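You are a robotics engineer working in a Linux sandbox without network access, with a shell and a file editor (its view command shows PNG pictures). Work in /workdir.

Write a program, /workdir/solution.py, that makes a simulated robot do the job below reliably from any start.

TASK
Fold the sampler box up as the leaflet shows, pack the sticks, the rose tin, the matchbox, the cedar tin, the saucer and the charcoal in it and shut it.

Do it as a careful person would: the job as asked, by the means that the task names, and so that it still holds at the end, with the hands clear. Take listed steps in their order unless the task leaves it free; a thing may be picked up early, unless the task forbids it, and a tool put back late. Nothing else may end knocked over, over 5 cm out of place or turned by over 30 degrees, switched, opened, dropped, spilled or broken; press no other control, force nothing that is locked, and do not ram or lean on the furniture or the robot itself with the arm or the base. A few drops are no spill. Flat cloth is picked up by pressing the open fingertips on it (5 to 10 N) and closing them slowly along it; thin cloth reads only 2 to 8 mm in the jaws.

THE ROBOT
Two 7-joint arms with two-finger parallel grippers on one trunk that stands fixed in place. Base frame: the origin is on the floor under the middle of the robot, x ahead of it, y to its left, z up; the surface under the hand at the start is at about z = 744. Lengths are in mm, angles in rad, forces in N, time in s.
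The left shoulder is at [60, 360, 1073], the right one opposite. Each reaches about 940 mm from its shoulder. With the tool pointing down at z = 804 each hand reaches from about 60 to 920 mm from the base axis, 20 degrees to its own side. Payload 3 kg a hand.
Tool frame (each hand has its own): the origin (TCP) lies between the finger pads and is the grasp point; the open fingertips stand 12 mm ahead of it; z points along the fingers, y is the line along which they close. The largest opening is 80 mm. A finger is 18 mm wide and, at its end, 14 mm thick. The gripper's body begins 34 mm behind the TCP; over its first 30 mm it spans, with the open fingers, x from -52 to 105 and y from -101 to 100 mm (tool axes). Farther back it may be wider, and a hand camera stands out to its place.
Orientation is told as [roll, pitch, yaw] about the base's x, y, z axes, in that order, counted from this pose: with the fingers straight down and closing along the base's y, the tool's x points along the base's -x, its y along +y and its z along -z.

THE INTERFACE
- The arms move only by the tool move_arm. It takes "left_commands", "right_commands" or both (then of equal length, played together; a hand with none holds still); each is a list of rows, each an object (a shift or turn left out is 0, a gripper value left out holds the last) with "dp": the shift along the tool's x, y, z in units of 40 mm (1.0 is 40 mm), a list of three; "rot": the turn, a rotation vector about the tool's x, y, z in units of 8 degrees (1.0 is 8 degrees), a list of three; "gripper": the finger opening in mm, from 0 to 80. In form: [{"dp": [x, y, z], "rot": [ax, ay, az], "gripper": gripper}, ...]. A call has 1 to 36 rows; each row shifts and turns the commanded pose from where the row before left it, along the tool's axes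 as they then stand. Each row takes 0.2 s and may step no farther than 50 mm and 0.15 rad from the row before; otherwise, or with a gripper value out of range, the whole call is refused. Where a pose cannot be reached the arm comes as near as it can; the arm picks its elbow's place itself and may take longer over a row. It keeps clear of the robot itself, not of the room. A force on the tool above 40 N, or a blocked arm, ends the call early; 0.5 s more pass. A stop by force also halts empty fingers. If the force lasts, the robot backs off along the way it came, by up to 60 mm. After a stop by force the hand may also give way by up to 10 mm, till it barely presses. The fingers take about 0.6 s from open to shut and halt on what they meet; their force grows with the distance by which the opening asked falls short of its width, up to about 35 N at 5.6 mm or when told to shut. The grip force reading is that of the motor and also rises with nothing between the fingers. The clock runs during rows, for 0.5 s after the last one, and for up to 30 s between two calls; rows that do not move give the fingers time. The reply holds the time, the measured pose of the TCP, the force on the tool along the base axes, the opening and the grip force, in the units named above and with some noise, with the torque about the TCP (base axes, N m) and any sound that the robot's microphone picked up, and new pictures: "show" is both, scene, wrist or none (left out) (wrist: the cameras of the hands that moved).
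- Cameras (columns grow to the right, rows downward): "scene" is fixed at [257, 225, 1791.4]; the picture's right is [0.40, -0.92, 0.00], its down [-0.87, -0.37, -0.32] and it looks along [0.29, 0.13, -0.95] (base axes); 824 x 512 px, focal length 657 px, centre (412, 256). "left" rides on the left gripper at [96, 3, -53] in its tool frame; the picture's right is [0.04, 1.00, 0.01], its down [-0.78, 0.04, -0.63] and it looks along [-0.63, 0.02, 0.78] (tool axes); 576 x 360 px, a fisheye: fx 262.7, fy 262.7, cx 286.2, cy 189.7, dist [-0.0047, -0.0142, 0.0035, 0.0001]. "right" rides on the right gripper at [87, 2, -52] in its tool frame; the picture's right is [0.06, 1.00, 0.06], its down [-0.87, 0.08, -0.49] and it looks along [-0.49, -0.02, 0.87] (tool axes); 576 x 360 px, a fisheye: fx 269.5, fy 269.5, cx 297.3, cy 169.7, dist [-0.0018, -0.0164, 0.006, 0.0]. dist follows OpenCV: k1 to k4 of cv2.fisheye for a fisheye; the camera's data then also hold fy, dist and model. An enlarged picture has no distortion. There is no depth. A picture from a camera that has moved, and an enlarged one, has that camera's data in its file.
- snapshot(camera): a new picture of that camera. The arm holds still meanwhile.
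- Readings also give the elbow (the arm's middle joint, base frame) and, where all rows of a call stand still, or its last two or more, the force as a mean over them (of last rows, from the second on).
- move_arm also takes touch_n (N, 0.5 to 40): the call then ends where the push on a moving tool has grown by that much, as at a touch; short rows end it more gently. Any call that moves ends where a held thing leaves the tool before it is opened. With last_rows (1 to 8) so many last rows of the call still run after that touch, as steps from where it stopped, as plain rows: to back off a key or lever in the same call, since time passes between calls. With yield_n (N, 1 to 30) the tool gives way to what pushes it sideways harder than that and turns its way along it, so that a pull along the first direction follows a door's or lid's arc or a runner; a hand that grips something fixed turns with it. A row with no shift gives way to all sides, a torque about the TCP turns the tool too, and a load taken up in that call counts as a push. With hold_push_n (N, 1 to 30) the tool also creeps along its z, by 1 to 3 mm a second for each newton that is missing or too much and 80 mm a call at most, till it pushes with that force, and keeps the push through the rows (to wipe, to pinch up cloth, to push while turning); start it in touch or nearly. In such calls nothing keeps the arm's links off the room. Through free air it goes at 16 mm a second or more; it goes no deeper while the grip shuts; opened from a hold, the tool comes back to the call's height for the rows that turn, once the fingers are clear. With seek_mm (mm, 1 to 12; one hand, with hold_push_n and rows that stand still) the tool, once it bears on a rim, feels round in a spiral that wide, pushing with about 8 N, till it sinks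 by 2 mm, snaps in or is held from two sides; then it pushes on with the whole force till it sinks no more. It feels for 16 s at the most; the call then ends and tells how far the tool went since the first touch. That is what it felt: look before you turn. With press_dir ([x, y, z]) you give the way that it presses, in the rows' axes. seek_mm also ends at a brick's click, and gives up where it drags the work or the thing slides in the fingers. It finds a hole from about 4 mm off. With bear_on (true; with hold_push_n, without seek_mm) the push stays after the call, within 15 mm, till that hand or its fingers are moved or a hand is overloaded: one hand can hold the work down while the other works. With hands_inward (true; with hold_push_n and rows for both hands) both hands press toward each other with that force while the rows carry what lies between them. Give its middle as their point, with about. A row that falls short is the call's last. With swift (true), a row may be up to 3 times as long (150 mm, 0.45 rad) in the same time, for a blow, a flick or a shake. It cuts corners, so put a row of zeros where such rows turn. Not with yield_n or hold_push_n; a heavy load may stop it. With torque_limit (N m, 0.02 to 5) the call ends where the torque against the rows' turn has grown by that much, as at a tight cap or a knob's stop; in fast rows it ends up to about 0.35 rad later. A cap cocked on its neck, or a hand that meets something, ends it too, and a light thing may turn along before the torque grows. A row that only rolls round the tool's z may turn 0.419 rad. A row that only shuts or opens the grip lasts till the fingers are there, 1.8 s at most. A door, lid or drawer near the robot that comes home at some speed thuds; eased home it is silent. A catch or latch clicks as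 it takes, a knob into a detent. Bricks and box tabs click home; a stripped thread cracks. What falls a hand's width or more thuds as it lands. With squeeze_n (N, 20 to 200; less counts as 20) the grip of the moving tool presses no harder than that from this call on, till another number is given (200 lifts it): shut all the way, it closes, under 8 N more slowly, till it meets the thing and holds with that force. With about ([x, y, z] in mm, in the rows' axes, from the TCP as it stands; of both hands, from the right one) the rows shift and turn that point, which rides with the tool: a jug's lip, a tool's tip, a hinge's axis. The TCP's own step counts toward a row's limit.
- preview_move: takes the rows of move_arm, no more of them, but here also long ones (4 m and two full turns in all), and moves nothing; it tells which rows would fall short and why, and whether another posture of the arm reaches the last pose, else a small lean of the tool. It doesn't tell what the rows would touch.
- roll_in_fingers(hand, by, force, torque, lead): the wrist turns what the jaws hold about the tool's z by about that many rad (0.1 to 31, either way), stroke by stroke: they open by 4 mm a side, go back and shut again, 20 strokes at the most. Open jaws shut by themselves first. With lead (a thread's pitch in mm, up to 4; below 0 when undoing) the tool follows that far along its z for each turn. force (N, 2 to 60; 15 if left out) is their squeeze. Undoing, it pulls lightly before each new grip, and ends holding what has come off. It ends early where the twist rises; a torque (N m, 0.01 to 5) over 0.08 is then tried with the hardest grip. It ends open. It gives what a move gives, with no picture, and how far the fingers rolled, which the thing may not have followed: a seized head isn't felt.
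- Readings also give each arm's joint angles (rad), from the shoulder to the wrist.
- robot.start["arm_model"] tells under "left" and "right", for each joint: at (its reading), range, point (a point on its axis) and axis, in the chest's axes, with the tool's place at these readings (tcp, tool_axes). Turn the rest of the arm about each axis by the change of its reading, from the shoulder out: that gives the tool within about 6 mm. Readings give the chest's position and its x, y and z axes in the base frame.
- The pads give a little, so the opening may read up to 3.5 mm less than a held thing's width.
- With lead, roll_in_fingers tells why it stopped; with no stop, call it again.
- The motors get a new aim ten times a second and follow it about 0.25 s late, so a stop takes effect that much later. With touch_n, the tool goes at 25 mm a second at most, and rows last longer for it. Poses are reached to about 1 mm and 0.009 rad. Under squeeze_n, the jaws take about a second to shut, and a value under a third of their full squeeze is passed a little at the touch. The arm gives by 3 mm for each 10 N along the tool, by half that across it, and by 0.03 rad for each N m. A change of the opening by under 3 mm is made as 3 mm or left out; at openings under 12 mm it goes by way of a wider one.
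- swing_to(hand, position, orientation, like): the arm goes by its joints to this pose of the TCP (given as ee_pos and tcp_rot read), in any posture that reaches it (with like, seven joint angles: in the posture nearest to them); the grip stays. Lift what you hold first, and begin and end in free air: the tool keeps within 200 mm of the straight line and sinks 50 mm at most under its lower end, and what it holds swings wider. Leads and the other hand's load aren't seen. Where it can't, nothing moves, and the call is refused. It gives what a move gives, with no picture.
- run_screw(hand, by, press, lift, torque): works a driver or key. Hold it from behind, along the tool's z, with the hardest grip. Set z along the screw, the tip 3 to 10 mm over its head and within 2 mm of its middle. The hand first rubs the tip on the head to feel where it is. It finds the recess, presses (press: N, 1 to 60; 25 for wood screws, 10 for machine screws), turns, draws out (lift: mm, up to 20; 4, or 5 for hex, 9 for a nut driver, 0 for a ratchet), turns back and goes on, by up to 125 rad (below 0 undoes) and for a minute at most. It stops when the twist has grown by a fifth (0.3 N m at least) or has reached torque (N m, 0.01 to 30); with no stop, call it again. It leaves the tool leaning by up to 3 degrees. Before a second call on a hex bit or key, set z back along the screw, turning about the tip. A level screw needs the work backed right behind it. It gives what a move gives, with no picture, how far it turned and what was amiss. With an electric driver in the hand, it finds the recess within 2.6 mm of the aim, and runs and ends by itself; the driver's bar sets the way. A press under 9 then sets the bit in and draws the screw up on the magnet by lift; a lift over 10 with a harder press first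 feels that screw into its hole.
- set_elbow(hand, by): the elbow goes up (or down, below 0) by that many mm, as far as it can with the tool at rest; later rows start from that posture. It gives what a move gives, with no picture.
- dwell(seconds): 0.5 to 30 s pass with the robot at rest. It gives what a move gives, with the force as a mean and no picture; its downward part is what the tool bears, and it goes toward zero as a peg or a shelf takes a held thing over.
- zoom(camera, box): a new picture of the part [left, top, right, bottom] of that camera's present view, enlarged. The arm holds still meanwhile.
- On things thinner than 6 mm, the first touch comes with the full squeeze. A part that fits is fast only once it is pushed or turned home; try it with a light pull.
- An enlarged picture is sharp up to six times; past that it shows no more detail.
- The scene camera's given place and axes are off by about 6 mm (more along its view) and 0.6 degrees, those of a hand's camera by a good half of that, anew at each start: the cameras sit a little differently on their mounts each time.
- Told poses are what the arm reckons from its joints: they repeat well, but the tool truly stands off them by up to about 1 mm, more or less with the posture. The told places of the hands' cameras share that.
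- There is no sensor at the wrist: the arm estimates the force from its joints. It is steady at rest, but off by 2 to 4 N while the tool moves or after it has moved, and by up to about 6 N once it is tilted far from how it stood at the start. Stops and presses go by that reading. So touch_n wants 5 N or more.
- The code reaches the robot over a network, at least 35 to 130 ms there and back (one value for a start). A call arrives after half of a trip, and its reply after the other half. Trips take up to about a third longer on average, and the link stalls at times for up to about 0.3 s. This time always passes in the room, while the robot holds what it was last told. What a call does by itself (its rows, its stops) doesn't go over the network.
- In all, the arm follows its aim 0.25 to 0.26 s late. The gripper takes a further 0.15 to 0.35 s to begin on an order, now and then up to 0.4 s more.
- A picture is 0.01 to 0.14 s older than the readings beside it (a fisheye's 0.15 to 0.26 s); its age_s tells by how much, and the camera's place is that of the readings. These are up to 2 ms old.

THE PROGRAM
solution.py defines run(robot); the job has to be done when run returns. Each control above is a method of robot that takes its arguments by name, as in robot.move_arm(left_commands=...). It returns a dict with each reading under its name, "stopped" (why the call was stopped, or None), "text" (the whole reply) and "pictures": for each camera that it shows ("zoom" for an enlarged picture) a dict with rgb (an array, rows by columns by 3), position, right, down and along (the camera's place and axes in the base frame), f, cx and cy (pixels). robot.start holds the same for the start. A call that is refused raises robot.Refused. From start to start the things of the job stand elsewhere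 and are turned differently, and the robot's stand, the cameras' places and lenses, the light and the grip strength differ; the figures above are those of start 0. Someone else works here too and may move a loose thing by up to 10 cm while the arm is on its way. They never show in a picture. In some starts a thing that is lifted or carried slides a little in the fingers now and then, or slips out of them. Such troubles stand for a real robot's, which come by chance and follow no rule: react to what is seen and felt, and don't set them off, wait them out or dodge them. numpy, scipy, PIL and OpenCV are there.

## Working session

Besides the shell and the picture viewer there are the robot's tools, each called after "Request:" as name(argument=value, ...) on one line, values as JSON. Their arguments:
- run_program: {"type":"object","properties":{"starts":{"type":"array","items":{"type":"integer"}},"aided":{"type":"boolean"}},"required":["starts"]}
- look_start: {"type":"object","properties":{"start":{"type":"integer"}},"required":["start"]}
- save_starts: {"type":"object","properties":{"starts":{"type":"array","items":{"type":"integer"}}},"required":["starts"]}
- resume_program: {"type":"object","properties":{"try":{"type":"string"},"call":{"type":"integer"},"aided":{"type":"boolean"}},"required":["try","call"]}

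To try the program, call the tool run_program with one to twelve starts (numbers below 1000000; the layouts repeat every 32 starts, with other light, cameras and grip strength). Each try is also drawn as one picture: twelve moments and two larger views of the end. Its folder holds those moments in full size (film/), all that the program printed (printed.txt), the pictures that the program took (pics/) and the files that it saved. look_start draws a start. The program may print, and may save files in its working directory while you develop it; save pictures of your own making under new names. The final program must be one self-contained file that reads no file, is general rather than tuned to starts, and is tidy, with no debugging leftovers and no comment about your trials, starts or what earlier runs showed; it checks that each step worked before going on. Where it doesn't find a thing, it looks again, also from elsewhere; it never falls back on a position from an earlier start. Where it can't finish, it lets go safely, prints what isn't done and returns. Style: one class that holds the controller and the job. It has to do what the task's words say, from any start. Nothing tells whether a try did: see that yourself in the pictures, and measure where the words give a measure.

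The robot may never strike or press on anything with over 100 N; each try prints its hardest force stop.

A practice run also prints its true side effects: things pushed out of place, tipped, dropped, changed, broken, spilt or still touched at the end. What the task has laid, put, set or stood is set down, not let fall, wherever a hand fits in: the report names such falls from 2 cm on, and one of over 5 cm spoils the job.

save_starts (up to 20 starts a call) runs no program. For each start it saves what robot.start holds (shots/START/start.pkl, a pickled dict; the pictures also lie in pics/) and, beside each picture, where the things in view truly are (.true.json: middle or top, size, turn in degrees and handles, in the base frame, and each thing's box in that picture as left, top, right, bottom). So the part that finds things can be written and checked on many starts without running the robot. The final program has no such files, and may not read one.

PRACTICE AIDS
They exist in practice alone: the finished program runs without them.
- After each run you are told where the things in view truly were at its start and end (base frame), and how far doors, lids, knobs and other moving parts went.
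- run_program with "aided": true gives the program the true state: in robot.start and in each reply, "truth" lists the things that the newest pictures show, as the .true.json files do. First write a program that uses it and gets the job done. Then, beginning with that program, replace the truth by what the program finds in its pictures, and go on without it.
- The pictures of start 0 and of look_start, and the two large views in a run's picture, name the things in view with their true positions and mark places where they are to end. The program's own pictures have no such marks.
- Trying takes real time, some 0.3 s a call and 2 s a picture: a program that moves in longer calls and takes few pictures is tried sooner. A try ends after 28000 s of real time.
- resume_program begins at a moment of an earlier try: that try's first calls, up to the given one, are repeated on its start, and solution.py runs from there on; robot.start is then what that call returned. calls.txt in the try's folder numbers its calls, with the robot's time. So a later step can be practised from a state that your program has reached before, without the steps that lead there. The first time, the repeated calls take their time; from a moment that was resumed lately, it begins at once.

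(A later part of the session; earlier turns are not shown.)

```bash
cd /workdir; cat src/a_model.py src/c_arm.py
```

```text
"""Folds the sampler box, packs it and shuts it.

Lengths are in mm and angles in degrees, joint angles aside. The box frame has its origin on the
table under the middle of the box's floor, X across the table away from the robot, Y toward the
lid and Z up. "Near" and "far" name the two sides as the robot sees them.
"""
import math

import cv2
import numpy as np
from scipy.optimize import minimize
from scipy.spatial.transform import Rotation

HANDS = ('left', 'right')
OTHER = {'left': 'right', 'right': 'left'}
DOWN = np.diag([-1.0, 1.0, -1.0])       # tool axes at roll = pitch = yaw = 0
TIP = 12.0                              # fingertips ahead of the TCP
CARD = 3.0                              # thickness of the card
TABLE_DEPTH = 520.0                     # from the table's edge to the wall behind it
TABLE_END = 410.0                       # from the leaflet's right end to the wall on the right
LEAFLET_FOOT = 316.0                    # from the table's edge to the leaflet, which leans back
LEAFLET_SLOPE = 0.65


# ---------------------------------------------------------------------------------------------
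# Geometry
# ---------------------------------------------------------------------------------------------

def vec(*values):
    return np.array(values, float)


def cos(degrees):
    return math.cos(math.radians(degrees))


def sin(degrees):
    return math.sin(math.radians(degrees))


def turn(axis, degrees):
    """Rotation matrix about a unit axis."""
    x, y, z = axis
    c, s = cos(degrees), sin(degrees)
    k = 1 - c
    return np.array([[c + x * x * k, x * y * k - z * s, x * z * k + y * s],
                     [y * x * k + z * s, c + y * y * k, y * z * k - x * s],
                     [z * x * k - y * s, z * y * k + x * s, c + z * z * k]])


def rx(degrees):
    return turn((1, 0, 0), degrees)


def ry(degrees):
    return turn((0, 1, 0), degrees)


def rz(degrees):
    return turn((0, 0, 1), degrees)


def rotvec(matrix):
    return Rotation.from_matrix(matrix).as_rotvec()


def rotation(vector):
    return Rotation.from_rotvec(vector).as_matrix()


def wrap(degrees, period=360):
    return (degrees + period / 2) % period - period / 2


def prism(outline, bottom, top):
    """Half spaces (normal, offset) of a convex prism; the first is its top."""
    points = np.array(outline, float)
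    planes = [(0, 0, 1, top), (0, 0, -1, -bottom)]
    for a, b in zip(points, np.roll(points, -1, 0)):
        normal = vec(b[1] - a[1], a[0] - b[0]) / np.linalg.norm(b - a)
        normal *= np.sign(normal @ (a - points.mean(0)))
        planes.append((*normal, 0, normal @ a))
    return np.array(planes)


def block(x0, x1, y0, y1, z0, z1):
    return prism([(x0, y0), (x1, y0), (x1, y1), (x0, y1)], z0, z1)


def placed(planes, position, axes):
    normals = planes[:, :3] @ axes.T
    return np.c_[normals, planes[:, 3] + normals @ position]


def least_gap(points, solids):
    """About how near the points come to the solids; below zero where one is inside."""
    return min((planes[:, :3] @ points.T - planes[:, 3:]).max(0).min() for planes in solids)


def cast(origin, rays, solids):
    """For each ray, the first solid that it meets (-1 for none) and the face through which."""
    first = np.full(len(rays), -1)
    face = np.zeros(len(rays), int)
    depth = np.full(len(rays), np.inf)
    for index, planes in enumerate(solids):
        slope = planes[:, :3] @ rays.T + 1e-12
        reach = (planes[:, 3] - planes[:, :3] @ origin)[:, None] / slope
        entries = np.where(slope < 0, reach, -np.inf)
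        entry = entries.max(0)
        hit = (entry < np.where(slope > 0, reach, np.inf).min(0)) & (entry > 0) & (entry < depth)
        first[hit], face[hit], depth[hit] = index, entries[:, hit].argmax(0), entry[hit]
    return first, face


# ---------------------------------------------------------------------------------------------
# The blank
# ---------------------------------------------------------------------------------------------

def both_sides(half):
    return half + [(-x, y) for x, y in reversed(half)]


def cut_pattern():
    """name: (parent, a point on the hinge, the way outward from it, outline), parents first."""
    panels = {
        'floor': (None, (0, 0), (0, 1), both_sides([(86.5, -86.5), (86.5, 86.5)])),
        'front wall': ('floor', (0, -86.5), (0, -1), both_sides([(87.8, -135.6), (87.8, -86.5)])),
        'wall top': ('front wall', (0, -135.6), (0, -1), both_sides([(83.7, -142.5), (83.7, -135.6)])),
        'inner wall': ('wall top', (0, -142.5), (0, -1), both_sides([(80.8, -190), (83.7, -142.5)])),
        'back wall': ('floor', (0, 86.5), (0, 1), both_sides([(86.5, 86.5), (86.5, 135.5)])),
        'lid': ('back wall', (0, 135.5), (0, 1), both_sides([(82.2, 135.5), (82.2, 299)])),
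        'flap': ('lid', (0, 299), (0, 1), both_sides([(77.5, 299), (65.7, 339.5)])),
    }
    for side, sign in (('near', -1), ('far', 1)):
        for name, parent, hinge, outward, outline in (
                ('side', 'floor', (86.5, 0), (1, 0), [(86.5, -83.2), (135.5, -83.2), (135.5, 83.2), (86.5, 83.2)]),
                ('front ear', side + ' side', (0, -83.2), (0, -1),
                 [(89.6, -83.2), (133.5, -83.2), (133.5, -123.5), (123.5, -143.5), (89.6, -143.5)]),
                ('back ear', side + ' side', (0, 83.2), (0, 1),
                 [(89.6, 83.2), (133.5, 83.2), (133.5, 120), (123.5, 140), (89.6, 140)]),
                ('wing', 'lid', (82.2, 0), (1, 0),
                 [(82.2, 142), (90.3, 143.5), (98.4, 149), (106.8, 158.5), (115, 171), (123, 186.5),
                  (123, 276.2), (82.2, 292)])):
            panels[f'{side} {name}'] = (parent, (sign * hinge[0], hinge[1]), (sign * outward[0], outward[1]),
                                        [(sign * x, y) for x, y in outline])
    return panels


PANELS = cut_pattern()
HINGES = list(PANELS)[1:]
SLOTS = [[(sign * 29.5, -82.4), (sign * 66, -82.4), (sign * 66, -77.9), (sign * 29.5, -77.9)] for sign in (-1, 1)]
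TABS = [[(sign * 30, -190), (sign * 65.3, -190), (sign * 63.5, -193), (sign * 32, -193)] for sign in (-1, 1)]
# Pieces as a camera sees them: (panel, outline, bottom, top, whether the top face is white).
PIECES = ([(name, panel[3], 0, CARD, True) for name, panel in PANELS.items()]
          + [('inner wall', tab, 0, CARD, True) for tab in TABS]
          + [('floor', slot, CARD, CARD + 0.05, False) for slot in SLOTS])
PIECE_SOLIDS = [prism(*piece[1:4]) for piece in PIECES]


def panel_frames(box):
    """Where each panel is in the base frame, for a box state as flat_box gives it."""
    frames = {'floor': (vec(box['x'], box['y'], box['z'] + box['lift']), rz(box['yaw']) @ rx(box['pitch']) @ ry(box['roll']))}
    for name in HINGES:
        parent, hinge, outward, _ = PANELS[name]
        position, axes = frames[parent]
        pivot = vec(*hinge, CARD / 2)
        fold = turn((outward[1], -outward[0], 0), box[name])
        frames[name] = position + axes @ (pivot - fold @ pivot), axes @ fold
    return frames


def edge_samples(spacing=5.0):
    """Points along all cut edges of the flat blank, with their directions and their pieces."""
    points, directions, pieces = [], [], []
    for index, (_, outline, bottom, top, white) in enumerate(PIECES):
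        for z in (top, bottom) if white else (top,):
            corners = np.array([(x, y, z) for x, y in outline])
            for a, b in zip(corners, np.roll(corners, -1, 0)):
                count = int(np.linalg.norm(b - a) / spacing)
                points += [a + (b - a) * (k + 0.5) / count for k in range(count)]
                directions += [(b - a) / np.linalg.norm(b - a)] * count
                pieces += [index] * count
    return np.array(points), np.array(directions), np.array(pieces)


EDGE_POINTS, EDGE_DIRECTIONS, EDGE_PIECES = edge_samples()


def edges_at(box, chosen=slice(None)):
    """The chosen edge samples and their directions in the base frame."""
    frames = panel_frames(box)
    position = np.array([frames[piece[0]][0] for piece in PIECES])[EDGE_PIECES[chosen]]
    axes = np.array([frames[piece[0]][1] for piece in PIECES])[EDGE_PIECES[chosen]]
    return (position + np.einsum('nij,nj->ni', axes, EDGE_POINTS[chosen]),
            np.einsum('nij,nj->ni', axes, EDGE_DIRECTIONS[chosen]))


def on_lid(wall, lid, along, out):
    """A point on the lid's middle line, in the box frame, where back wall and lid have these slopes."""
    return (0, 86.5 + 49 * cos(wall) + along * cos(lid) + out * sin(lid),
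            1.5 + 49 * sin(wall) + along * sin(lid) - out * cos(lid))


def flat_box(x, y, z, yaw):
    return dict(x=x, y=y, z=z, yaw=yaw, **dict.fromkeys(['lift', 'pitch', 'roll', *HINGES], 0.0))


# ---------------------------------------------------------------------------------------------
# Arms
# ---------------------------------------------------------------------------------------------

ARM_LENGTH = 719.0                      # shoulder to wrist, stretched
WRIST_BACK, WRIST_ASIDE = 207.0, 88.0   # the wrist's place behind and beside the TCP


def arm_of(start, hand):
    """The arm's model in the base frame, with a cautious guess of where the wall on the right is."""
    model = start['arm_model'][hand]
    chest, axes = vec(*start['chest position']), np.array(start['chest axes'])
    axis = np.array(model['axis']) @ axes
    return dict(at=vec(*model['at']), range=np.array(model['range']), point=np.array(model['point']) @ axes + chest,
                axis=axis / np.linalg.norm(axis, axis=1, keepdims=True), tcp=vec(*model['tcp']) @ axes + chest,
                tool=(np.array(model['tool_axes']) @ axes).T, side=1 if hand == 'left' else -1, wall=vec(0, 1, 0, -590))


def forward(arm, joints):
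    """For many postures at once: TCP, tool axes, a point on each joint, and the Jacobian."""
    axes, shift = np.tile(np.eye(3), (len(joints), 1, 1)), np.zeros((len(joints), 3))
    points, spins = [], []
    for point, axis, angle in zip(arm['point'], arm['axis'], (joints - arm['at']).T):
        points.append(axes @ point + shift)
        spins.append(axes @ axis)
        axes = axes @ rotation(np.outer(angle, axis))
        shift = points[-1] - axes @ point
    tcp, points, spins = axes @ arm['tcp'] + shift, np.stack(points, 1), np.stack(spins, 1)
    jacobian = np.concatenate([np.cross(spins, tcp[:, None] - points) / 1000, spins], 2).transpose(0, 2, 1)
    return tcp, axes @ arm['tool'], points, jacobian


def solve(arm, joints, pose, rounds):
    """The postures nearest to the given ones that reach the pose, and by how much each misses it."""
    for _ in range(rounds):
        tcp, axes, _, jacobian = forward(arm, joints)
        miss = np.concatenate([(pose[0] - tcp) / 1000, rotvec(pose[1] @ axes.transpose(0, 2, 1))], 1)
        back = jacobian.transpose(0, 2, 1)
        step = (back @ np.linalg.solve(jacobian @ back + 1e-5 * np.eye(6), miss[..., None]))[..., 0]
        joints = np.clip(joints + step / np.maximum(abs(step).max(1, keepdims=True) / 0.3, 1), *arm['range'].T)
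    return joints, abs(miss).max(1)


def between(a, b, share):
    return a[0] + (b[0] - a[0]) * share, a[1] @ rotation(rotvec(a[1].T @ b[1]) * share)


def backed(pose, distance, grip=None):
    """The pose drawn back along the fingers."""
    return pose[0] - distance * pose[1][:, 2], pose[1], grip


def raised(pose, height, grip=None):
    return pose[0] + vec(0, 0, height), pose[1], grip


def steps_between(a, b, stride, twist):
    angle = math.degrees(np.linalg.norm(rotvec(a[1].T @ b[1])))
    return max(1, math.ceil(np.linalg.norm(b[0] - a[0]) / stride), math.ceil(angle / twist))


def balls(arm, joints, also=None):
    """Middles and radii of balls that stand for the forearm, the wrist and the hand, the last `also` at another pose."""
    tcp, axes, points, jacobian = forward(arm, joints)
    elbow, wrist = points[:, 3], points[:, 4]
    forearm, motor = arm['side'] * jacobian[:, 3:, 4], -arm['side'] * jacobian[:, 3:, 5]
    parts = [(elbow + 60 * jacobian[:, 3:, 3], 66), (elbow - 60 * jacobian[:, 3:, 3], 66), (wrist + 280 * forearm, 62),
             (wrist + 190 * forearm + 30 * motor, 55), (wrist + 90 * forearm + 85 * motor, 38), (wrist + 80 * motor, 55), (wrist, 55)]
    hands = [(tcp, axes)] + ([(also[0][None], also[1][None])] if also else [])
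    parts += [(tcp + axes @ vec(*at), radius) for tcp, axes in hands for at, radius in (
        ((0, 0, -250), 50), ((0, 0, -200), 46), ((0, 0, -150), 46), ((0, 72, -65), 34), ((0, -72, -65), 34),
        ((-10, 0, -75), 44), ((92, 0, -65), 28), ((0, 0, -10), 25))]
    return np.stack([middle for middle, _ in parts], 1), vec(*[radius for _, radius in parts])


def clearance(ours, theirs):
    """The least gap between either forearm and the other arm with its hand."""
    gaps = np.linalg.norm(ours[0][:, :, None] - theirs[0][:, None], axis=-1) - ours[1][:, None] - theirs[1]
    return np.minimum(gaps[:, :7].min((1, 2)), gaps[:, :, :7].min((1, 2)))


def off_wall(arm, joints):
    """How well each posture keeps off the wall on the right; 1 is ample."""
    middles, radii = balls(arm, joints)
    return ((middles @ arm['wall'][:3] - arm['wall'][3] - radii).min(1) - 20) / 30


def comfort(arm, joints, other):
    """How far each posture is from limits, singular poses, the other arm, the wall and an awkward elbow; 1 is ample."""
    _, _, points, jacobian = forward(arm, joints)
    elbow = points[:, 3] - arm['point'][0]
    return np.min([np.minimum(joints - arm['range'][:, 0], arm['range'][:, 1] - joints).min(1) / 0.35,
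                   np.linalg.svd(jacobian, compute_uv=False)[:, -1] / 0.07,
                   (clearance(balls(arm, joints), other) - 25) / 50 if other else np.ones(len(joints)),
                   off_wall(arm, joints), (elbow[:, 2] + 130) / 120, (elbow[:, 0] + 260) / 60], 0)


def good_postures(arm, now, poses, other=None):
    """Postures at the first pose from which the arm can follow all the poses, with their comfort, the best first."""
    toward = poses[0][0] - arm['point'][0]
    bearing = -arm['side'] * math.atan2(toward[1], toward[0])
    seeds = [now] + [(bearing + swivel, lean, -swivel, 2.0, 0.5 * swivel * lean, 1.0, roll)
                     for swivel in np.arange(-1.8, 1.9, 0.3) for lean in (-0.4, 0.3, 0.8) for roll in (-2.4, 0.8)]
    first, miss = solve(arm, np.array(seeds), poses[0], 30)
    first = first[miss < 1e-3]
    if not len(first):
        return []
    joints, worst = first, comfort(arm, first, other)
    for share in (0.3, 0.5, 0.7):
        worst = np.minimum(worst, off_wall(arm, now + share * (first - now)) + 0.3)
    for a, b in zip(poses, poses[1:]):
        count = steps_between(a, b, 30, 8)
        for k in range(count):
            joints, miss = solve(arm, joints, between(a, b, (k + 1) / count), 3)
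            worst = np.minimum(worst, comfort(arm, joints, other) - 100 * miss)
    start = forward(arm, now[None])[0]
    bulge = np.linalg.norm(forward(arm, (first + now) / 2)[0] - (start + poses[0][0]) / 2, axis=1)
    outward = balls(arm, joints)[0][:, 1:6, 1].mean(1) * arm['side']
    score = np.minimum(worst, 1) - np.maximum(bulge - 50, 0) / 60 + outward / 400 - 0.03 * abs(first - now).max(1)
    return [(first[k], worst[k]) for k in np.argsort(-score) if worst[k] > 0.05]


def spare_reach(arm, pose):
    offset = pose[0] - WRIST_BACK * pose[1][:, 2] - arm['point'][0]
    along = offset @ pose[1][:, 2]
    return ARM_LENGTH - math.hypot(math.sqrt(offset @ offset - along ** 2) - WRIST_ASIDE, along)


def lattice(xs, ys, zs):
    return np.stack(np.meshgrid(xs, ys, zs), -1).reshape(-1, 3).astype(float)


def finger_points(pose, opening):
    half = np.vstack([lattice((-9, 0, 9), opening / 2 + vec(0, 14), (TIP, 0)),
                      lattice((-10, 10), opening / 2 + vec(12, 26), (-20, -32))])
    return pose[0] + np.vstack([half, half * (1, -1, 1)]) @ pose[1].T


BODY_POINTS = np.vstack([lattice((-30, 0, 30), range(-100, 101, 10), (-34, -65, -100)),
                         lattice((-52,), (-40, 0, 40), (-35, -100)),
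                         lattice((60, 85, 110), (-35, 0, 35), (-45, -100)),
                         lattice((-70, 0, 70), (-70, 0, 70), (-170, -260))])


def hand_solids(pose, opening):
    """Blocks that enclose a hand and its wrist."""
    gap = opening / 2
    return [placed(solid, *pose) for solid in (
        block(-12, 12, gap - 2, gap + 30, -36, 15), block(-12, 12, -gap - 30, 2 - gap, -36, 15),
        block(-56, 36, -105, 105, -130, -31), block(30, 125, -40, 40, -110, -35), block(-75, 75, -75, 75, -330, -100))]
```

```bash
cd /workdir; cat src/e_job.py src/h_main.py
```

```text
# ---------------------------------------------------------------------------------------------
# The job
# ---------------------------------------------------------------------------------------------

# Ways of the fingers round an ear. The longer a crease is held, the less it springs back.
BACK_EAR_WAY = [(116, 123), (70, 119), (52, 105), (45, 82), (52, 68), *[(62, 59)] * 8, (45, 82), (45, 120)]
FRONT_EAR_WAY = [(116, 123), (70, 119), (52, 105), (45, 82), (52, 68), *[(60, 59)] * 3, (45, 82), (45, 120)]
LEANING_EAR_WAY = [(136, 122), (86, 118), (61, 100), (59, 78), (61, 100), (76, 135)]


class Setback(Exception):
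    """A move or a step did not go as it should."""


class BoxJob:
    """Moves the two arms, keeps track of the box and the things, and does the job."""

    def __init__(self, robot):
        self.robot = robot
        self.reading = robot.start
        self.arms = {hand: arm_of(robot.start, hand) for hand in HANDS}
        self.aim = {hand: self.measured(hand) for hand in HANDS}
        self.jaws = {hand: 80.0 for hand in HANDS}
        self.errors = {name: np.zeros(6) for name in (*HANDS, 'scene')}
        self.palettes = {name: [vec(0, 0.03), vec(0.12, 0.28)] for name in self.errors}
        self.holds = dict.fromkeys(HANDS)       # per hand: what it holds, and the TCP's height when it took it
        self.box = None
        self.edge = None                        # a point on the table's edge, and the yaw across the table
        self.leaflet = None                     # its right end, along that edge
        self.station = None                     # the box's place of work, along that edge
        self.things = {}
        self.packed = []

    # ----- Moving -----------------------------------------------------------------------------

    def measured(self, hand):
        axes = Rotation.from_euler('xyz', self.reading[hand + '_tcp_rot']).as_matrix() @ DOWN
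        return vec(*self.reading[hand + '_ee_pos']), axes

    def joints(self, hand):
        return vec(*self.reading[hand + '_joint angles'])

    def opening(self, hand):
        return self.reading[hand + '_grip_width']

    def force(self, hand):
        return vec(*self.reading[hand + '_wrist_force'])

    def to_base(self, point):
        return vec(self.box['x'], self.box['y'], self.box['z']) + rz(self.box['yaw']) @ vec(*point)

    def to_box(self, point):
        return rz(-self.box['yaw']) @ (point - self.to_base((0, 0, 0)))

    def pose(self, point, turned, at=(0, 0, TIP), grip=None):
        """The pose that puts the tool's point `at` on a point of the box frame.

        `turned` is the turn, in the box's axes, from fingers down and closing along Y.
        """
        axes = rz(self.box['yaw']) @ turned @ DOWN
        return self.to_base(point) - axes @ vec(*at), axes, grip

    def move(self, left=(), right=(), stride=40, twist=8, hold=0, **options):
        """Leads one hand or both through their poses, in rows of at most `stride` and `twist`."""
        ways = {hand: way for hand, way in zip(HANDS, (left, right)) if way}
        tracks = {hand: [(*self.aim[hand], self.jaws[hand])] for hand in ways}
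        for goals in zip(*ways.values()):
            count = max(steps_between(tracks[hand][-1], goal, stride, twist) for hand, goal in zip(ways, goals))
            for hand, goal in zip(ways, goals):
                last = tracks[hand][-1]
                widen = 0 if goal[2] is None else goal[2] - last[2]
                tracks[hand] += [(*between(last, goal, k / count), last[2] + widen * k / count)
                                 for k in range(1, count + 1)]
        moving = [hand for hand, track in tracks.items() if any((row[0] != track[0][0]).any() for row in track)]
        for track in tracks.values():
            track += track[-1:] * hold
        while len(track) > 1:
            rows = {}
            for hand, track in tracks.items():
                rows[hand + '_commands'] = [
                    dict(dp=(a[1].T @ (b[0] - a[0]) / 40).tolist(), rot=(np.degrees(rotvec(a[1].T @ b[1])) / 8).tolist(),
                         gripper=float(np.clip(b[2], 0, 80))) for a, b in zip(track, track[1:37])]
                del track[:len(rows[hand + '_commands'])]
                self.aim[hand], self.jaws[hand] = track[0][:2], track[0][2]
            self.reading = self.robot.move_arm(**rows, **options)
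            stopped = self.reading['stopped']
            short = [hand for hand in moving if self.fell_short(hand)]
            for hand in ways if stopped else short:
                self.aim[hand] = self.measured(hand)
            if stopped and 'left the tool' in stopped:
                if any(self.holds[hand] and self.opening(hand) < 1.2 or self.carries(hand) for hand in ways):
                    raise Setback('something slipped out of the fingers')
                return self.move(**{hand: way[-1:] for hand, way in ways.items()},
                                 stride=stride, twist=twist, hold=hold, **options)
            if stopped and 'touch_n' in options:
                break
            if stopped or short:
                raise Setback(stopped or f'the {short[0]} hand fell short')
        return self.reading

    def carries(self, hand):
        return bool(self.holds[hand]) and self.holds[hand][0] in THINGS

    def fell_short(self, hand):
        miss = np.linalg.norm(self.measured(hand)[0] - self.aim[hand][0])
        return hand + ' hand out of reach' in self.reading['text'] or miss > 4 + np.linalg.norm(self.force(hand)) / 2

    def go(self, hand, *poses, **options):
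        return self.move(**{hand: poses}, **options)

    def shifted(self, hand, shift):
        """The hand's aim, shifted along the box's axes."""
        return self.aim[hand][0] + rz(self.box['yaw']) @ vec(*shift), self.aim[hand][1], None

    def grip(self, hand, opening, hold=2, **options):
        self.jaws[hand] = opening
        self.go(hand, self.shifted(hand, (0, 0, 0)), hold=hold, **options)
        return self.opening(hand)

    def touch(self, hand, pose, force=8, stride=4):
        """Goes toward the pose, slowly; tells whether the hand met something on the way."""
        return bool(self.go(hand, pose, stride=stride, touch_n=force)['stopped'])

    def close_on(self, hand, name, width, squeeze=200):
        found = self.grip(hand, 0, squeeze_n=squeeze)
        if not max(width - 5, width / 2) < found < 1.1 * width + 2.5:
            raise Setback(f'the {name} is not between the fingers')
        self.holds[hand] = name, self.measured(hand)[0][2]

    def pinch(self, hand, name, width, pose, *later):
        """Takes a wall of the box between the fingers, unless they hold it already."""
        if self.holds[hand]:
            return
        self.travel(hand, backed(pose, 45), pose, *later, height=100)
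        self.go(hand, backed(pose, 35, width + 24), hold=1)
        if self.touch(hand, pose, 12, 5):
            raise Setback(f'the fingers struck the {name}')
        self.close_on(hand, name, width)

    def release(self, hand, widen=25):
        self.holds[hand] = None
        self.grip(hand, min(self.opening(hand) + widen, 80), hold=1, squeeze_n=200)

    def travel(self, hand, *poses, beside=None, height=140):
        """Brings the hand above the first pose, in a posture from which it can follow them all.

        `beside` is a pose that the other hand is to take meanwhile.
        """
        lifted = raised(self.aim[hand], max(self.box['z'] + height - self.aim[hand][0][2], 0))
        if np.linalg.norm(self.in_open(lifted)[0] - self.aim[hand][0]) > 5:
            self.go(hand, lifted, self.in_open(lifted))
        route = self.route(poses, height)
        other = balls(self.arms[OTHER[hand]], self.joints(OTHER[hand])[None], beside)
        for posture, _ in good_postures(self.arms[hand], self.joints(hand), route, other)[:12]:
            try:
                self.reading = self.robot.swing_to(
                    hand=hand, position=route[0][0].tolist(), like=posture.tolist(),
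                    orientation=Rotation.from_matrix(route[0][1] @ DOWN).as_euler('xyz').tolist())
            except self.robot.Refused:
                continue
            self.aim[hand] = route[0][:2]
            if self.reading['stopped'] or self.fell_short(hand):
                self.aim[hand] = self.measured(hand)
                raise Setback(f'the {hand} arm was stopped on its way')
            if np.linalg.norm(route[1][0] - route[0][0]) > 1:
                self.go(hand, route[1])
            return
        raise Setback(f'the {hand} arm has no posture for the next move')

    def route(self, poses, height):
        above = raised(poses[0], max(self.box['z'] + height - poses[0][0][2], 0))
        return [self.in_open(above), above, *poses]

    def in_open(self, pose):
        """The nearest pose at that height where the hand may turn without meeting the leaflet or a wall."""
        if self.leaflet is None:
            return raised(pose, 0)
        depth, along, height = self.on_table(pose[0])
        depth = min(depth, LEAFLET_FOOT - 115 + LEAFLET_SLOPE * height, TABLE_DEPTH - 140)
        return self.table_point(depth, max(along, self.leaflet - TABLE_END + 140), height), pose[1], None

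    def walls(self):
        """The wall behind the table, the wall at its right end, and the leaflet."""
        walls = [[(-1, 0, 0, -TABLE_DEPTH)], [(0, 1, 0, self.leaflet - TABLE_END)],
                 [(-0.84, 0, 0.84 * LEAFLET_SLOPE, -0.84 * LEAFLET_FOOT), (0, -1, 0, -self.leaflet), (0, 0, 1, 270)]]
        return [placed(wall + vec(0, 0, 0, 6), self.edge[0], rz(self.edge[1])) for wall in walls]

    def ease(self, hand, poses):
        """How comfortably the arm can follow the poses: 1 is ample, 0 is not at all."""
        room = least_gap(np.vstack([pose[0] + BODY_POINTS @ pose[1].T for pose in poses]), self.walls())
        if room < 0 or min(spare_reach(self.arms[hand], pose) for pose in poses) < 5:
            return 0
        postures = good_postures(self.arms[hand], self.joints(hand), self.route(poses, 110))
        return min(max((worst for _, worst in postures[:3]), default=0), room / 15)

    def park(self, hand):
        place = vec(380, 540 if hand == 'left' else -300, self.box['z'] + 250)
        if np.linalg.norm(self.aim[hand][0] - place) > 10:
            self.travel(hand, (place, DOWN))

    def within_reach(self, hand, pose):
        """A pose in free air, brought nearer to the shoulder or farther from it as need be."""
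        position, axes, grip = pose
        away = (position - self.arms[hand]['point'][0]) * (1, 1, 0)
        position = position + away * max(0, 340 / np.linalg.norm(away) - 1)
        while spare_reach(self.arms[hand], (position, axes)) < 30:
            position = position - 5 * away / np.linalg.norm(away)
        return position, axes, grip

    def lean_to_reach(self, hand, pose_at, least=0, most=45):
        """The smallest lean with which pose_at(lean) is in reach."""
        return next((lean for lean in range(least, most) if spare_reach(self.arms[hand], pose_at(lean)) > 14), most)

    # ----- Looking ----------------------------------------------------------------------------

    def view(self, name, picture=None):
        """A picture, with what is needed to fit the box to it."""
        picture = picture or self.robot.snapshot(camera=name)['pictures'][name]
        blockers = [solid for hand in HANDS for solid in hand_solids(self.measured(hand), self.opening(hand))]
        blockers += [thing_solid(self.things[packed], 3) for packed in self.packed if self.box['back wall'] < 60]
        self.palettes[name] = palette_of(corrected(picture, self.errors[name]), self.box, blockers, self.palettes[name])
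        return dict(picture, name=name, blockers=blockers, palette=self.palettes[name],
                    materials=materials(picture['rgb'], self.palettes[name]),
                    brightness=picture['rgb'][..., 1:].mean(2, dtype=np.float32))

    def look(self, *hands, expect=None, widely=False):
        """Measures the box anew. `expect` holds guesses for the hinges that have just been moved."""
        self.box.update(expect or {})
        views = [self.view(hand) for hand in hands]
        box, share = self.measure(views, [name for name in HINGES if name in (expect or {})])
        if widely or share < 0.4:
            other, other_share = self.measure(views, HINGES, (30, 15, 8, 4))
            if other_share > share + (-0.05 if widely else 0.15):
                box, share = other, other_share
        self.box = box
        return share

    def measure(self, views, hinges, shifts=()):
        """The box state that fits the views, if these hinges may stand anyhow; shifts are the steps of a search for its place."""
        turns = [(name, range(-180, 180, 12)) for name in hinges]
        trials = [] if shifts else turns
        for shift in shifts:
            trials += [(name, shift * unit * np.arange(-3, 4)) for name, unit in (('x', 1), ('y', 1), ('yaw', 0.3))] * 2
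            trials += turns if shift < 20 else []
        slack = dict(x=8, y=8, yaw=4, **{name: 15 if name in hinges else 2 for name in HINGES})
        box, _, share = fit_box(views, search_box(self.cameras(views), self.box, trials), slack, self.errors)
        return box, share

    def cameras(self, views):
        return [corrected(view, self.errors[view['name']]) for view in views]

    def require(self, name, low, high=180):
        if not low <= self.box[name] <= high:
            raise Setback(f'the {name} stands at {self.box[name]:.0f} degrees')

    def review(self):
        """Looks at the whole box from above, without counting on what was known of it."""
        for _ in range(2):
            before = self.to_base((0, 0, 0))
            for hand, y, yaw in (('left', 230, -90), ('right', -110, 90)):
                self.travel(hand, self.within_reach(hand, self.pose((-20, y, 270), rz(yaw))), height=270)
            self.move(*[[raised(self.aim[hand], 0, 80)] for hand in HANDS], hold=1)
            if self.look(*HANDS, widely=True) > 0.45 and np.linalg.norm(self.to_box(before)) < 30:
                return

    def on_table(self, points):
        """Points of the base frame as depth behind the table's edge, way along it to the left, and height."""
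        return (points - self.edge[0]) @ rz(self.edge[1])

    def table_point(self, depth, along, height=0):
        return self.edge[0] + rz(self.edge[1]) @ vec(depth, along, height)

    def from_edge(self, point=(0, 0, 0)):
        """How far a point of the box frame lies behind the table's edge."""
        return self.on_table(self.to_base(point))[0]

    def locate_blank(self):
        pictures = self.robot.start['pictures']
        for shift in (150, 150, 0):
            score, self.box = max((find_blank(picture, 742) for picture in pictures.values()), key=lambda found: found[0])
            if score > 0.33:
                views = [self.view(name, pictures[name]) for name in HANDS]
                self.box = fit_box(views, self.box, dict(x=30, y=30, z=6, yaw=3), self.errors, reaches=(45, 30, 20, 12, 8))[0]
                return
            self.move(*[[(self.aim[hand][0] + vec(0, sign * shift, 0), self.aim[hand][1], None)]
                        for hand, sign in zip(HANDS, (1, 0))])
            pictures = {name: self.robot.snapshot(camera=name)['pictures'][name] for name in self.errors}
        raise Setback('the blank is nowhere to be seen')

    def survey(self):
        """Finds the blank, the table's height and edge, and how the hands' cameras really sit."""
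        self.locate_blank()
        views = []
        for x, yaw, height in ((-70, 0, 150), (0, 90, 180), (10, 180, 150), (0, 90, 100)):
            for hand, y, sign in (('left', 200, -1), ('right', -130, 1)):
                self.travel(hand, self.within_reach(hand, self.pose((x, y, height), rz(sign * yaw))), height=100)
            self.reading = self.robot.dwell(seconds=0.5)
            views += [self.view(hand) for hand in HANDS]
        cameras = dict.fromkeys(HANDS, vec(4, 4, 4, 0.5, 0.5, 0.5))
        self.box = fit_box(views, self.box, dict(x=10, y=10, z=8, yaw=2), self.errors, cameras, (25, 14, 8, 4, 2))[0]
        self.go('left', self.pose((30, 200, 14), rz(-90), grip=0))
        if not self.touch('left', self.pose((30, 200, -8), rz(-90)), 7, 0.8):
            raise Setback('the table is not felt where it is seen')
        self.box['z'] = self.measured('left')[0][2] - TIP - CARD
        self.go('left', self.pose((30, 200, 100), rz(-90)))
        self.box, self.errors, share = fit_box(views, self.box, dict(x=5, y=5, yaw=1), self.errors, cameras)
        support, *self.edge = find_table_edge(self.cameras(views[2:6]), self.box)
        if share < 0.5 or support < 20:
            raise Setback('the blank or the edge of the table is not seen well enough')
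        self.leaflet = find_leaflet(self.cameras(views), self.edge)
        self.arms['right']['wall'], = self.walls()[1]
        self.station = self.on_table(self.to_base((0, 0, 0)))[1]
        self.station += self.toward_middle(50)

    def toward_middle(self, most):
        """A shift along the table's edge that brings the place of work nearer to the middle between the arms."""
        return -float(np.clip(self.table_point(95, self.station)[1] - 100, 0, most))


    # ----- The whole job ----------------------------------------------------------------------

    def let_go(self):
        """Sets down what the hands hold and lifts them clear."""
        for hand in sorted(HANDS, key=lambda hand: bool(self.holds[hand])):
            if self.holds[hand]:
                height = self.aim[hand][0][2] - self.holds[hand][1]
                if height > 1 and self.opening(hand) > 1.2:
                    self.touch(hand, raised(self.aim[hand], -height), 7, 2)
                self.release(hand, 6 if self.carries(hand) else 40)
            self.go(hand, backed(self.aim[hand], 45), stride=8)

    def attempt(self, step):
        """Does a step; after a setback it lets go, looks at the box afresh and tries again."""
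        for tries_left in range(4, -1, -1):
            try:
                return step()
            except Setback as setback:
                print(f'{step.__name__.replace("_", " ")}: {setback}')
                if not tries_left:
                    raise
                self.let_go()
                self.review()

    def steps(self):
        return [self.survey, self.clear_space, self.raise_near_side, self.raise_far_side, self.fold_front_ears,
                self.roll_front_wall, self.lock_front_wall, self.fold_back_ears, self.raise_back_wall,
                self.lay_lid_flat, self.fold_far_wing, self.fold_near_wing, self.fold_flap, self.set_for_packing,
                self.pack_things, self.shut_lid]


def run(robot):
    job = BoxJob(robot)
    for step in job.steps():
        job.attempt(step)
```

```bash
cd /workdir; cat src/f_fold.py
```

```text
    # ----- Folding ----------------------------------------------------------------------------

    def near_hold(self, angle, pitch=0, rise=0):
        """The right hand on the near side, which stands at `angle`; pitch lifts the lid's end."""
        foot = vec(0, -191, 0)
        point = vec(-86.5 - 40 * cos(angle), -20, 1.5 + 40 * sin(angle))
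        return self.pose(foot + rx(pitch) @ (point - foot) + vec(0, 0, rise),
                         rx(pitch) @ ry(angle - 90) @ rz(90), (0, 0, 0))

    def far_hold(self, angle=90, pitch=0, rise=0):
        """The left hand on the far side; a pitch below zero lifts the front end."""
        foot = vec(0, 86.5, 0)
        point = vec(86.5 + 40 * cos(angle), 65, 1.5 + 40 * sin(angle))
        return self.pose(foot + rx(pitch) @ (point - foot) + vec(0, 0, rise),
                         rx(pitch) @ ry(90 - angle) @ rx(-12) @ rz(-90), (0, 0, 0))

    def front_hold(self, pitch=0, rise=0):
        """The right hand on the finished front wall; pitch lifts the lid's end."""
        foot = vec(0, -88, 0)
        return self.pose(foot + rx(pitch) @ (vec(0, -83.2, 26) - foot) + vec(0, 0, rise), rx(pitch) @ rz(180))

    def best_place(self, tasks):
        """Where the box should lie for the arms to follow tasks(), a list of hands with their poses."""
        now, best = self.box, (0, None)
        depths = sorted((55, 75, 95, 120, 145, 170, 190), key=lambda depth: abs(depth - 95) + 2 * abs(depth - self.from_edge()))
        for skew in (0, -8, -16, -24):
            for depth in depths:
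                x, y, _ = self.table_point(depth, self.station)
                self.box = dict(now, x=x, y=y, yaw=self.edge[1] + skew)
                if best[0] < 0.6 and self.on_table(edges_at(self.box)[0])[:, 0].max() < LEAFLET_FOOT - 15:
                    ease = min(self.ease(hand, poses) for hand, poses in tasks())
                    best = max(best, (ease, self.box), key=lambda entry: entry[0])
        self.box = now
        if best[1] is None:
            raise Setback('there is no place for the box that both arms reach')
        return best[1]

    def overhang_place(self):
        """The nearest place, by drawing only, at which the near side stands out over the table's edge."""
        front, rear = self.from_edge((0, -167, 0)), self.from_edge((0, 320, 0))
        share = (167 - 20) / 487
        skew = self.box['yaw'] - self.edge[1]
        for _ in range(3):
            goal = (116 - 9 * abs(math.tan(math.radians(skew)))) * cos(skew)
            if self.from_edge((0, -20, 0)) < goal + 3:
                return None
            if front < goal:
                ends = front, front + (goal - front) / share
            else:
                ends = (goal - share * min(rear, goal)) / (1 - share), min(rear, goal)
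            skew = math.degrees(math.asin((ends[0] - ends[1]) / 487))
        yaw = self.edge[1] + skew
        x, y, _ = self.to_base((0, -167, 0)) + rz(self.edge[1])[:, 0] * (ends[0] - front) + 167 * rz(yaw)[:, 1]
        return dict(x=x, y=y, yaw=yaw)

    def draw_to_edge(self):
        """Draws the blank by its two ends till a finger can get under the near side."""
        def pusher(hand, gap, z, lean):
            if hand == 'left':
                return self.pose((76.5 + gap, 319, z), ry(-lean), (9, 0, TIP), 0)
            return self.pose((84 + gap, -167, z), ry(-lean) @ rz(180), (-9, 0, TIP), 0)

        for _ in range(3):
            goal = self.overhang_place()
            if goal is None:
                return
            lean = {hand: self.lean_to_reach(hand, lambda lean: pusher(hand, 5, 0, lean), least)
                    for hand, least in zip(HANDS, (3, 26))}
            for hand in HANDS:
                self.travel(hand, pusher(hand, 5, 60, lean[hand]), pusher(hand, 5, 0, lean[hand]), pusher(hand, -70, 0, lean[hand]))
            for gap, z, stride in ((5, 15, 20), (5, 0.4, 3), (0, 0.4, 3)):
                self.move(*[[pusher(hand, gap, z, lean[hand])] for hand in HANDS], stride=stride)
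            self.box.update(goal)
            self.move(*[[pusher(hand, 0, 0.4, lean[hand])] for hand in HANDS], stride=5, hold=1)
            self.move(*[[pusher(hand, 4, 8, lean[hand]), pusher(hand, 4, 110, lean[hand])] for hand in HANDS], hold=1)
            self.look(*HANDS)
        raise Setback('the blank does not come to the edge of the table')

    def raise_near_side(self):
        """Lifts the near side from below, creases it and takes it in the right hand."""
        def holder(z):
            return self.pose((45, 68, z), rx(-15) @ rz(-90), grip=70)

        def lifter(x, z, lean=20, y=-20):
            return self.pose((x, y, z), ry(-lean) @ rz(90), (0, 30, TIP), 60)

        def over():
            return [lifter(-86.5 - 40 * cos(a) + 2.5 * sin(a), 1.5 + 38 * sin(a) + 2.5 * cos(a)) for a in (88, 105, 118, 130)]

        if self.box['near side'] > 55:
            return
        self.draw_to_edge()
        arc = [lifter(-79.2 - 49 * cos(a), -9 + 49 * sin(a) - a / 10) for a in (0, 8, 16, 24, 32, 40, 50, 60, 70)]
        self.travel('left', holder(70), holder(-4))
        self.go('left', holder(12), stride=25)
        self.travel('right', lifter(-142, 60, y=-90), lifter(-142, 10), lifter(-142, -9), arc[-1], over()[-1], self.near_hold(66))
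        self.go('right', lifter(-142, 10), stride=25)
        self.move([holder(-5)], [lifter(-142, -9)], stride=1.5, hold=1)
        self.go('right', *arc, stride=8, hold=1)
        self.look(*HANDS, expect={'near side': 65})
        self.require('near side', 45)
        self.go('right', *over(), stride=6, hold=1)
        self.look(*HANDS, expect={'near side': 128})
        self.require('near side', 112)
        self.go('right', self.near_hold(68), stride=10)
        self.close_on('right', 'near side', CARD)
        self.go('left', holder(30), self.pose((60, 200, 130), rx(-15) @ rz(-90)))

    def raise_far_side(self):
        """Tilts the far side off the table, hooks it up, creases it and takes it in the left hand."""
        def hook(x, z, lean):
            return self.pose((x, 50, z), ry(lean) @ rx(-8) @ rz(-90), (0, 40, TIP), 80)

        def over():
            return [hook(86.5 + 40 * cos(a) - 2.5 * sin(a), 1.5 + 40 * sin(a) + 2.5 * cos(a), 10) for a in (105, 118, 130)]

        def stroke():
            return [hook(143, 70, 16), hook(143, 3, 16), hook(114, 16, -9), over()[-1], self.far_hold()]

        if self.box['far side'] > 55:
            return
        self.pinch('right', 'near side', CARD, self.near_hold(self.box['near side']), self.near_hold(76))
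        self.box = self.best_place(lambda: [('left', stroke()), ('right', [self.near_hold(66, 6, 4), self.near_hold(76)])])
        self.go('right', self.near_hold(70, rise=1), self.near_hold(70), stride=8, twist=2, hold=1)
        self.look(*HANDS, expect={'near side': 70})
        self.travel('left', *stroke())
        self.go('right', self.near_hold(66, 6, 4), hold=2)
        x, _, z = self.tilted_point('far side', (135.5, 50, 0), pitch=6, lift=22)
        if z < 17:
            raise Setback('the blank slid in the fingers')
        self.go('left', hook(x + 7, 16, 16), stride=15)
        self.go('left', hook(x + 7, 3, 16), hook(x - 7, 3, 16), stride=4)
        self.move([hook(126, 3, 8), hook(124, 3, 0), hook(120, 10, -5), hook(114, 16, -9)],
                  [self.near_hold(72, 3, 2)] + [self.near_hold(76)] * 3, stride=8)
        self.move([hook(102, 26, 0), hook(86, 32, 10)], [self.near_hold(73), self.near_hold(70)], stride=8, hold=1)
        self.look(*HANDS, expect={'far side': 84})
        self.require('far side', 55)
        self.go('left', *over(), stride=6, hold=1)
        self.look(*HANDS, expect={'far side': 128})
        self.require('far side', 112)
        self.go('left', self.far_hold(85), stride=15)
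        self.close_on('left', 'far side', CARD)
        self.release('right')
        self.go('right', backed(self.aim['right'], 40), self.pose((-60, -130, 110), rz(90)))

    def tilted_point(self, panel, point, **guess):
        """Where a point of the blank is, in the box frame, while the right hand tilts it."""
        slack = dict(x=8, y=8, yaw=4, lift=10, pitch=4, roll=4)
        box = fit_box([self.view(hand) for hand in HANDS], dict(self.box, **guess), slack, self.errors)[0]
        position, axes = panel_frames(box)[panel]
        return self.to_box(position + axes @ point)

    def shift_blank(self, *strokes):
        """Takes the blank by its far side to a place where the right hand can make these strokes."""
        self.pinch('left', 'far side', CARD, self.far_hold(self.box['far side']), self.far_hold())
        self.box = self.best_place(lambda: [('left', [self.far_hold()])] + [('right', stroke()) for stroke in strokes])
        self.go('left', self.far_hold(), self.far_hold(rise=-2), stride=8, twist=3, hold=1)
        self.look(*HANDS, expect={'near side': 62, 'far side': 90})

    def ear_stroke(self, hand, sign, way=BACK_EAR_WAY, height=20):
        """Poses with which the shut fingers push an ear round; the way is given for the far back ear."""
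        end = 1 if hand == 'left' else -1

        def pusher(x, y, z):
            def leaning(lean):
                return self.pose((sign * x, end * y, z), ry(-lean) @ rx(-15 * end) @ rz(-90 * end), grip=0)
            return leaning(self.lean_to_reach(hand, leaning, most=15))

        return [pusher(*way[0], 80), *[pusher(x, y, height) for x, y in way], pusher(*way[-1], 80)]

    def sweep_ear(self, hand, stroke):
        self.travel(hand, *stroke, height=90)
        self.go(hand, raised(stroke[0], -15, 0), hold=2)
        self.go(hand, stroke[1], stride=20)
        self.go(hand, *stroke[2:], stride=12, hold=1)

    def fold_front_ears(self):
        """Turns both front ears in; the near one less, as its side still leans out."""
        def near():
            return self.ear_stroke('right', -1, LEANING_EAR_WAY, 28)

        def far():
            return self.ear_stroke('right', 1, FRONT_EAR_WAY)

        for name, stroke, least, rest in (('near front ear', near, 42, 62), ('far front ear', far, 70, 82)):
            if self.box[name] < least:
                self.shift_blank(stroke)
                self.sweep_ear('right', stroke())
                self.look(*HANDS, expect={name: rest})
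                self.require(name, least)

    def roll_front_wall(self):
        """Raises the front wall and rolls the inner wall over both ears, leaving the jaws astride it."""
        def lifter(y, z):
            return self.pose((20, y, z), rx(15) @ rz(90), (-9, 0, TIP), 10)

        def roller(x, y, z, lean):
            return self.pose((x, y, z), ry(-lean) @ rz(90), (-9, -40, TIP), 80)

        def turner(yaw, lean):
            return self.pose((0, -62, 35), rz(yaw - 90) @ ry(lean) @ rz(90), (0, -47, TIP))

        def fork(z, opening):
            return self.pose((0, -66, z), rz(180), (0, -opening / 2, TIP), opening)

        def turning():
            return [turner(yaw, 15) for yaw in range(90, 166, 15)] + [turner(180, 0)]

        def stroke():
            return [lifter(-200, 70), lifter(-200, 6), lifter(-60, 72), roller(-46, -58, 65, 24), roller(-7, -54, 35, 0),
                    *turning(), fork(20, 24)]

        self.shift_blank(stroke)
        self.travel('right', *stroke(), height=90)
        self.move([self.far_hold(83, pitch=-4.5)], [lifter(-200, 70)])
        self.go('right', lifter(-200, 15), stride=15)
        self.go('right', lifter(-200, 6), lifter(-185, 6), stride=4)
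        self.move([self.far_hold(83, rise=-2)], [lifter(-180, 12)], stride=4)
        self.go('right', *[lifter(*point) for point in ((-176, 25), (-168, 40), (-157, 50), (-135, 64), (-110, 76), (-90, 84))],
                stride=10)
        self.go('left', self.far_hold(rise=-2), hold=1)
        self.look(*HANDS, expect={'front wall': 80, 'wall top': 16, 'inner wall': 6, 'near front ear': 86, 'far front ear': 89})
        self.require('front wall', 55)
        self.go('right', lifter(-75, 82), lifter(-60, 72), stride=10)
        self.jaws['right'] = 80
        self.go('right', roller(-46, -58, 70, 0), roller(-46, -58, 68, 12), roller(-46, -58, 65, 24), stride=10)
        self.go('right', roller(-10, -58, 65, 22), stride=8)
        self.go('right', roller(-7, -50, 54, 12), roller(-7, -52, 44, 4), roller(-7, -54, 35, 0), stride=4, hold=1)
        self.go('right', *turning(), hold=1)
        self.look(*HANDS, expect={'front wall': 90, 'wall top': 97, 'inner wall': 33, 'near side': 90})
        self.require('front wall', 78)
        self.release('left')
        self.go('right', *[fork(35, opening) for opening in range(75, 23, -5)], fork(20, 24), stride=3)
        self.go('left', self.far_hold(rise=60), self.pose((20, 170, 120), rx(-12) @ rz(-90)))

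    def lock_front_wall(self):
        """Squeezes the doubled wall together and presses it down, so that its tabs click into their slots.

        The tabs scrape over the floor, which takes several squeezes.
        """
        def astride(z, y=-83, grip=None):
            return self.pose((0, y, z), rz(180), grip=grip)

        def squeeze():
            for _ in range(8):
                if self.grip('right', 0, hold=0) < 10.5:
                    return
                self.grip('right', self.opening('right') + 8, hold=0)
            raise Setback('the inner wall does not go down')

        for _ in range(3):
            self.go('right', astride(18, -81), stride=3)
            squeeze()
            self.look(*HANDS, expect={'wall top': 73, 'inner wall': 107})
            self.grip('right', 15, hold=0)
            self.go('right', astride(12), stride=3)
            squeeze()
            self.touch('right', astride(-6), 31, 0.8)
            clicked = 'click' in self.reading['text']
            self.grip('right', 13, hold=0)
            self.touch('right', astride(-8), 28, 0.8)
            clicked = clicked or 'click' in self.reading['text']
            self.go('right', astride(14), astride(14, grip=30), stride=3, hold=2)
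            self.look(*HANDS, expect={'wall top': 88, 'inner wall': 92})
            if self.box['wall top'] + self.box['inner wall'] > (168 if clicked else 175):
                self.box.update({'wall top': 90, 'inner wall': 90, 'near front ear': 90, 'far front ear': 90})
                self.go('right', astride(80))
                self.station += self.toward_middle(90)
                return
        raise Setback('the tabs do not take')

    def fold_back_ears(self):
        for name, sign in (('near back ear', -1), ('far back ear', 1)):
            if self.box[name] < 76:
                self.shift_tray(lambda: [('left', self.ear_stroke('left', sign))])
                self.sweep_ear('left', self.ear_stroke('left', sign))
                self.look('left', expect={name: 85})
                self.require(name, 76)

    def shift_tray(self, tasks):
        """Slides the tray to a place that suits the tasks, and holds it down there."""
        now, hold = self.box, self.front_hold()
        self.box = goal = self.best_place(lambda: tasks() + [('right', [self.front_hold(), self.front_hold(10)])])
        there = self.front_hold(), self.front_hold(10)
        self.box = now
        self.pinch('right', 'front wall', 3 * CARD, hold, *there)
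        self.go('right', hold, stride=3)
        self.box = goal
        self.go('right', self.front_hold(), stride=10, twist=2)
        self.go('right', self.front_hold(rise=-5), stride=3, hold=1)
        self.look(*HANDS)

    def raise_back_wall(self):
        """Stands the back wall and the lid up to crease them, then lays the lid back on the table."""
        def lifter(y, z, lean=35):
            return self.pose((0, y, z), rx(-lean) @ rz(-90), (-9, 0, -6), 0)

        def on_arc(angle):
            return lifter(86.5 + 250 * cos(angle), 1.5 + 250 * sin(angle))

        def stroke():
            return [lifter(365, 120), lifter(365, 62), on_arc(45), on_arc(92), lifter(74, 246, 48), lifter(101, 70, 44), lifter(330, 120),
                    self.pose((0, 330, 0), rz(-90)), self.pose((0, 147, 0), rz(-90))]

        self.shift_tray(lambda: [('left', stroke())])
        self.travel('left', *stroke())
        self.go('right', self.front_hold(10))
        self.go('left', lifter(365, 62), lifter(328, 62), stride=10)
        self.move([on_arc(16)], [self.front_hold(rise=-2)], twist=3.5)
        self.go('left', *[on_arc(angle) for angle in (25, 35, 45, 55, 65, 75, 85, 92)], stride=25)
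        self.go('left', lifter(74, 246, 48), lifter(88, 170, 48), lifter(101, 70, 44), stride=15, hold=1)
        self.look(*HANDS, expect={'back wall': 88, 'lid': 14})
        self.require('back wall', 70)
        self.go('left', lifter(200, 90, 44), lifter(320, 130), self.pose((0, 300, 250), rz(-90)), stride=25)
        self.go('left', self.within_reach('left', self.pose((-30, 200, 270), rz(-20), grip=80)), hold=2)
        self.look(*HANDS, expect={'back wall': 36, 'lid': 12})

    def lay_lid_flat(self):
        def presser(share, along=195):
            wall, lid = share * self.box['back wall'], share * (self.box['back wall'] + self.box['lid'])
            point = (0, 86.5 + 49 * cos(wall) + along * cos(lid), 3 + 49 * sin(wall) + along * sin(lid))
            return self.pose(point, rz(-90), (9, 0, TIP), 60)

        arc = [presser(share) for share in np.linspace(1.15, 0.04, 10)]
        self.travel('left', *arc, presser(0, 10), height=250)
        self.go('left', *arc, stride=15)
        self.go('left', presser(0), stride=3, hold=1)
        self.go('left', *arc[:2:-1], hold=1)
        self.look(*HANDS, expect={'back wall': 15, 'lid': -3})
        self.go('left', self.pose((0, 160, 120), rx(-10) @ rz(-90)), self.pose((0, 145, 25), rx(-10) @ rz(-90)), stride=25)
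        self.go('left', self.pose((0, 147, 0), rx(-10) @ rz(-90)), stride=3, hold=2)
        self.go('left', self.pose((0, 240, 130), rz(-90)), hold=1)
        self.look('left', expect={'back wall': 4, 'lid': 3})

    def stand_up(self, name, right_over):
        """Hooks a wing or the flap up with one finger while the other holds the lid down.

        Creased right over, it springs back to upright; else it is left leaning outward.
        """
        _, hinge, outward, _ = PANELS[name]
        hinge, outward = vec(hinge[0], hinge[1] or 228, 0), vec(*outward, 0)
        yaw = 0 if name == 'flap' else -90
        sign = round(outward @ rz(yaw)[:, 1])

        def fork(out, z, lean, opening=80, finger=-1):
            return self.pose(hinge + out * outward + vec(0, 0, z), turn(np.cross((0, 0, 1), outward), lean) @ rz(yaw),
                             (0, finger * sign * opening / 2, TIP), opening)

        def stroke():
            return [fork(-40, 110, 0), fork(-24, 70, 18), fork(-52, 35, 18), fork(-55, 3, -25, 36), fork(-25, 0, 3, 36, 1),
                    fork(8, 35, 0, 36, 1), fork(-10, 120, 0, 36, 1)]

        self.shift_tray(lambda: [('left', stroke())])
        self.travel('left', *stroke(), height=120)
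        position, axes = panel_frames(self.box)['lid']
        height = self.to_box(position + axes @ (hinge + 40 * outward))[2]
        self.move([fork(-24, 100, 14)], [self.front_hold(float(np.clip(8 - height / 6, 0, 8)))], hold=1)
        self.go('left', fork(-24, 70, 18), fork(-24, 35, 18), stride=20)
        self.go('left', fork(-52, 35, 18), stride=6)
        self.go('right', self.front_hold(rise=-8), stride=3)
        self.go('left', fork(-52, 20, 9), fork(-53, 4, 0), fork(-54, -1, -8), stride=4, hold=1)
        self.look('left', expect={name: 50, 'back wall': 0, 'lid': 0})
        closing = ((68, -15), (57, -22), (46, -25), (36, -25)) if right_over else ((68, -13), (56, -19), (48, -23))
        for opening, lean in closing:
            self.go('left', fork(-55 if right_over else -53, -3 - 14 * sin(lean), lean, opening), stride=2, twist=2)
        if right_over:
            self.go('left', fork(-56, 3, -15, 36), fork(-59, 3, -5, 36), fork(-25, -2, 3, 36, 1), stride=3, twist=4, hold=1)
            self.look('left', expect={name: 170})
            self.go('left', fork(-20, 20, 0, 36, 1), fork(8, 35, 0, 36, 1), fork(8, 70, 0, 36, 1), stroke()[-1], stride=20, hold=1)
        else:
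            self.look('left', expect={name: 109})
            self.go('left', fork(-53, 4, -8), fork(-53, 120, 0), stride=20, hold=1)
        self.look('left', expect={name: 90 if right_over else 56, 'back wall': 2, 'lid': 3})
        self.require(name, 84 if right_over else 40)

    def fold_far_wing(self):
        self.stand_up('far wing', True)

    def fold_near_wing(self):
        self.stand_up('near wing', True)

    def fold_flap(self):
        self.stand_up('flap', False)

    def set_for_packing(self):
        self.shift_tray(self.shutting_strokes)
        self.go('right', self.front_hold(), stride=3)
        self.release('right')
        self.go('right', self.front_hold(rise=90), hold=1)
        self.look(*HANDS)
```

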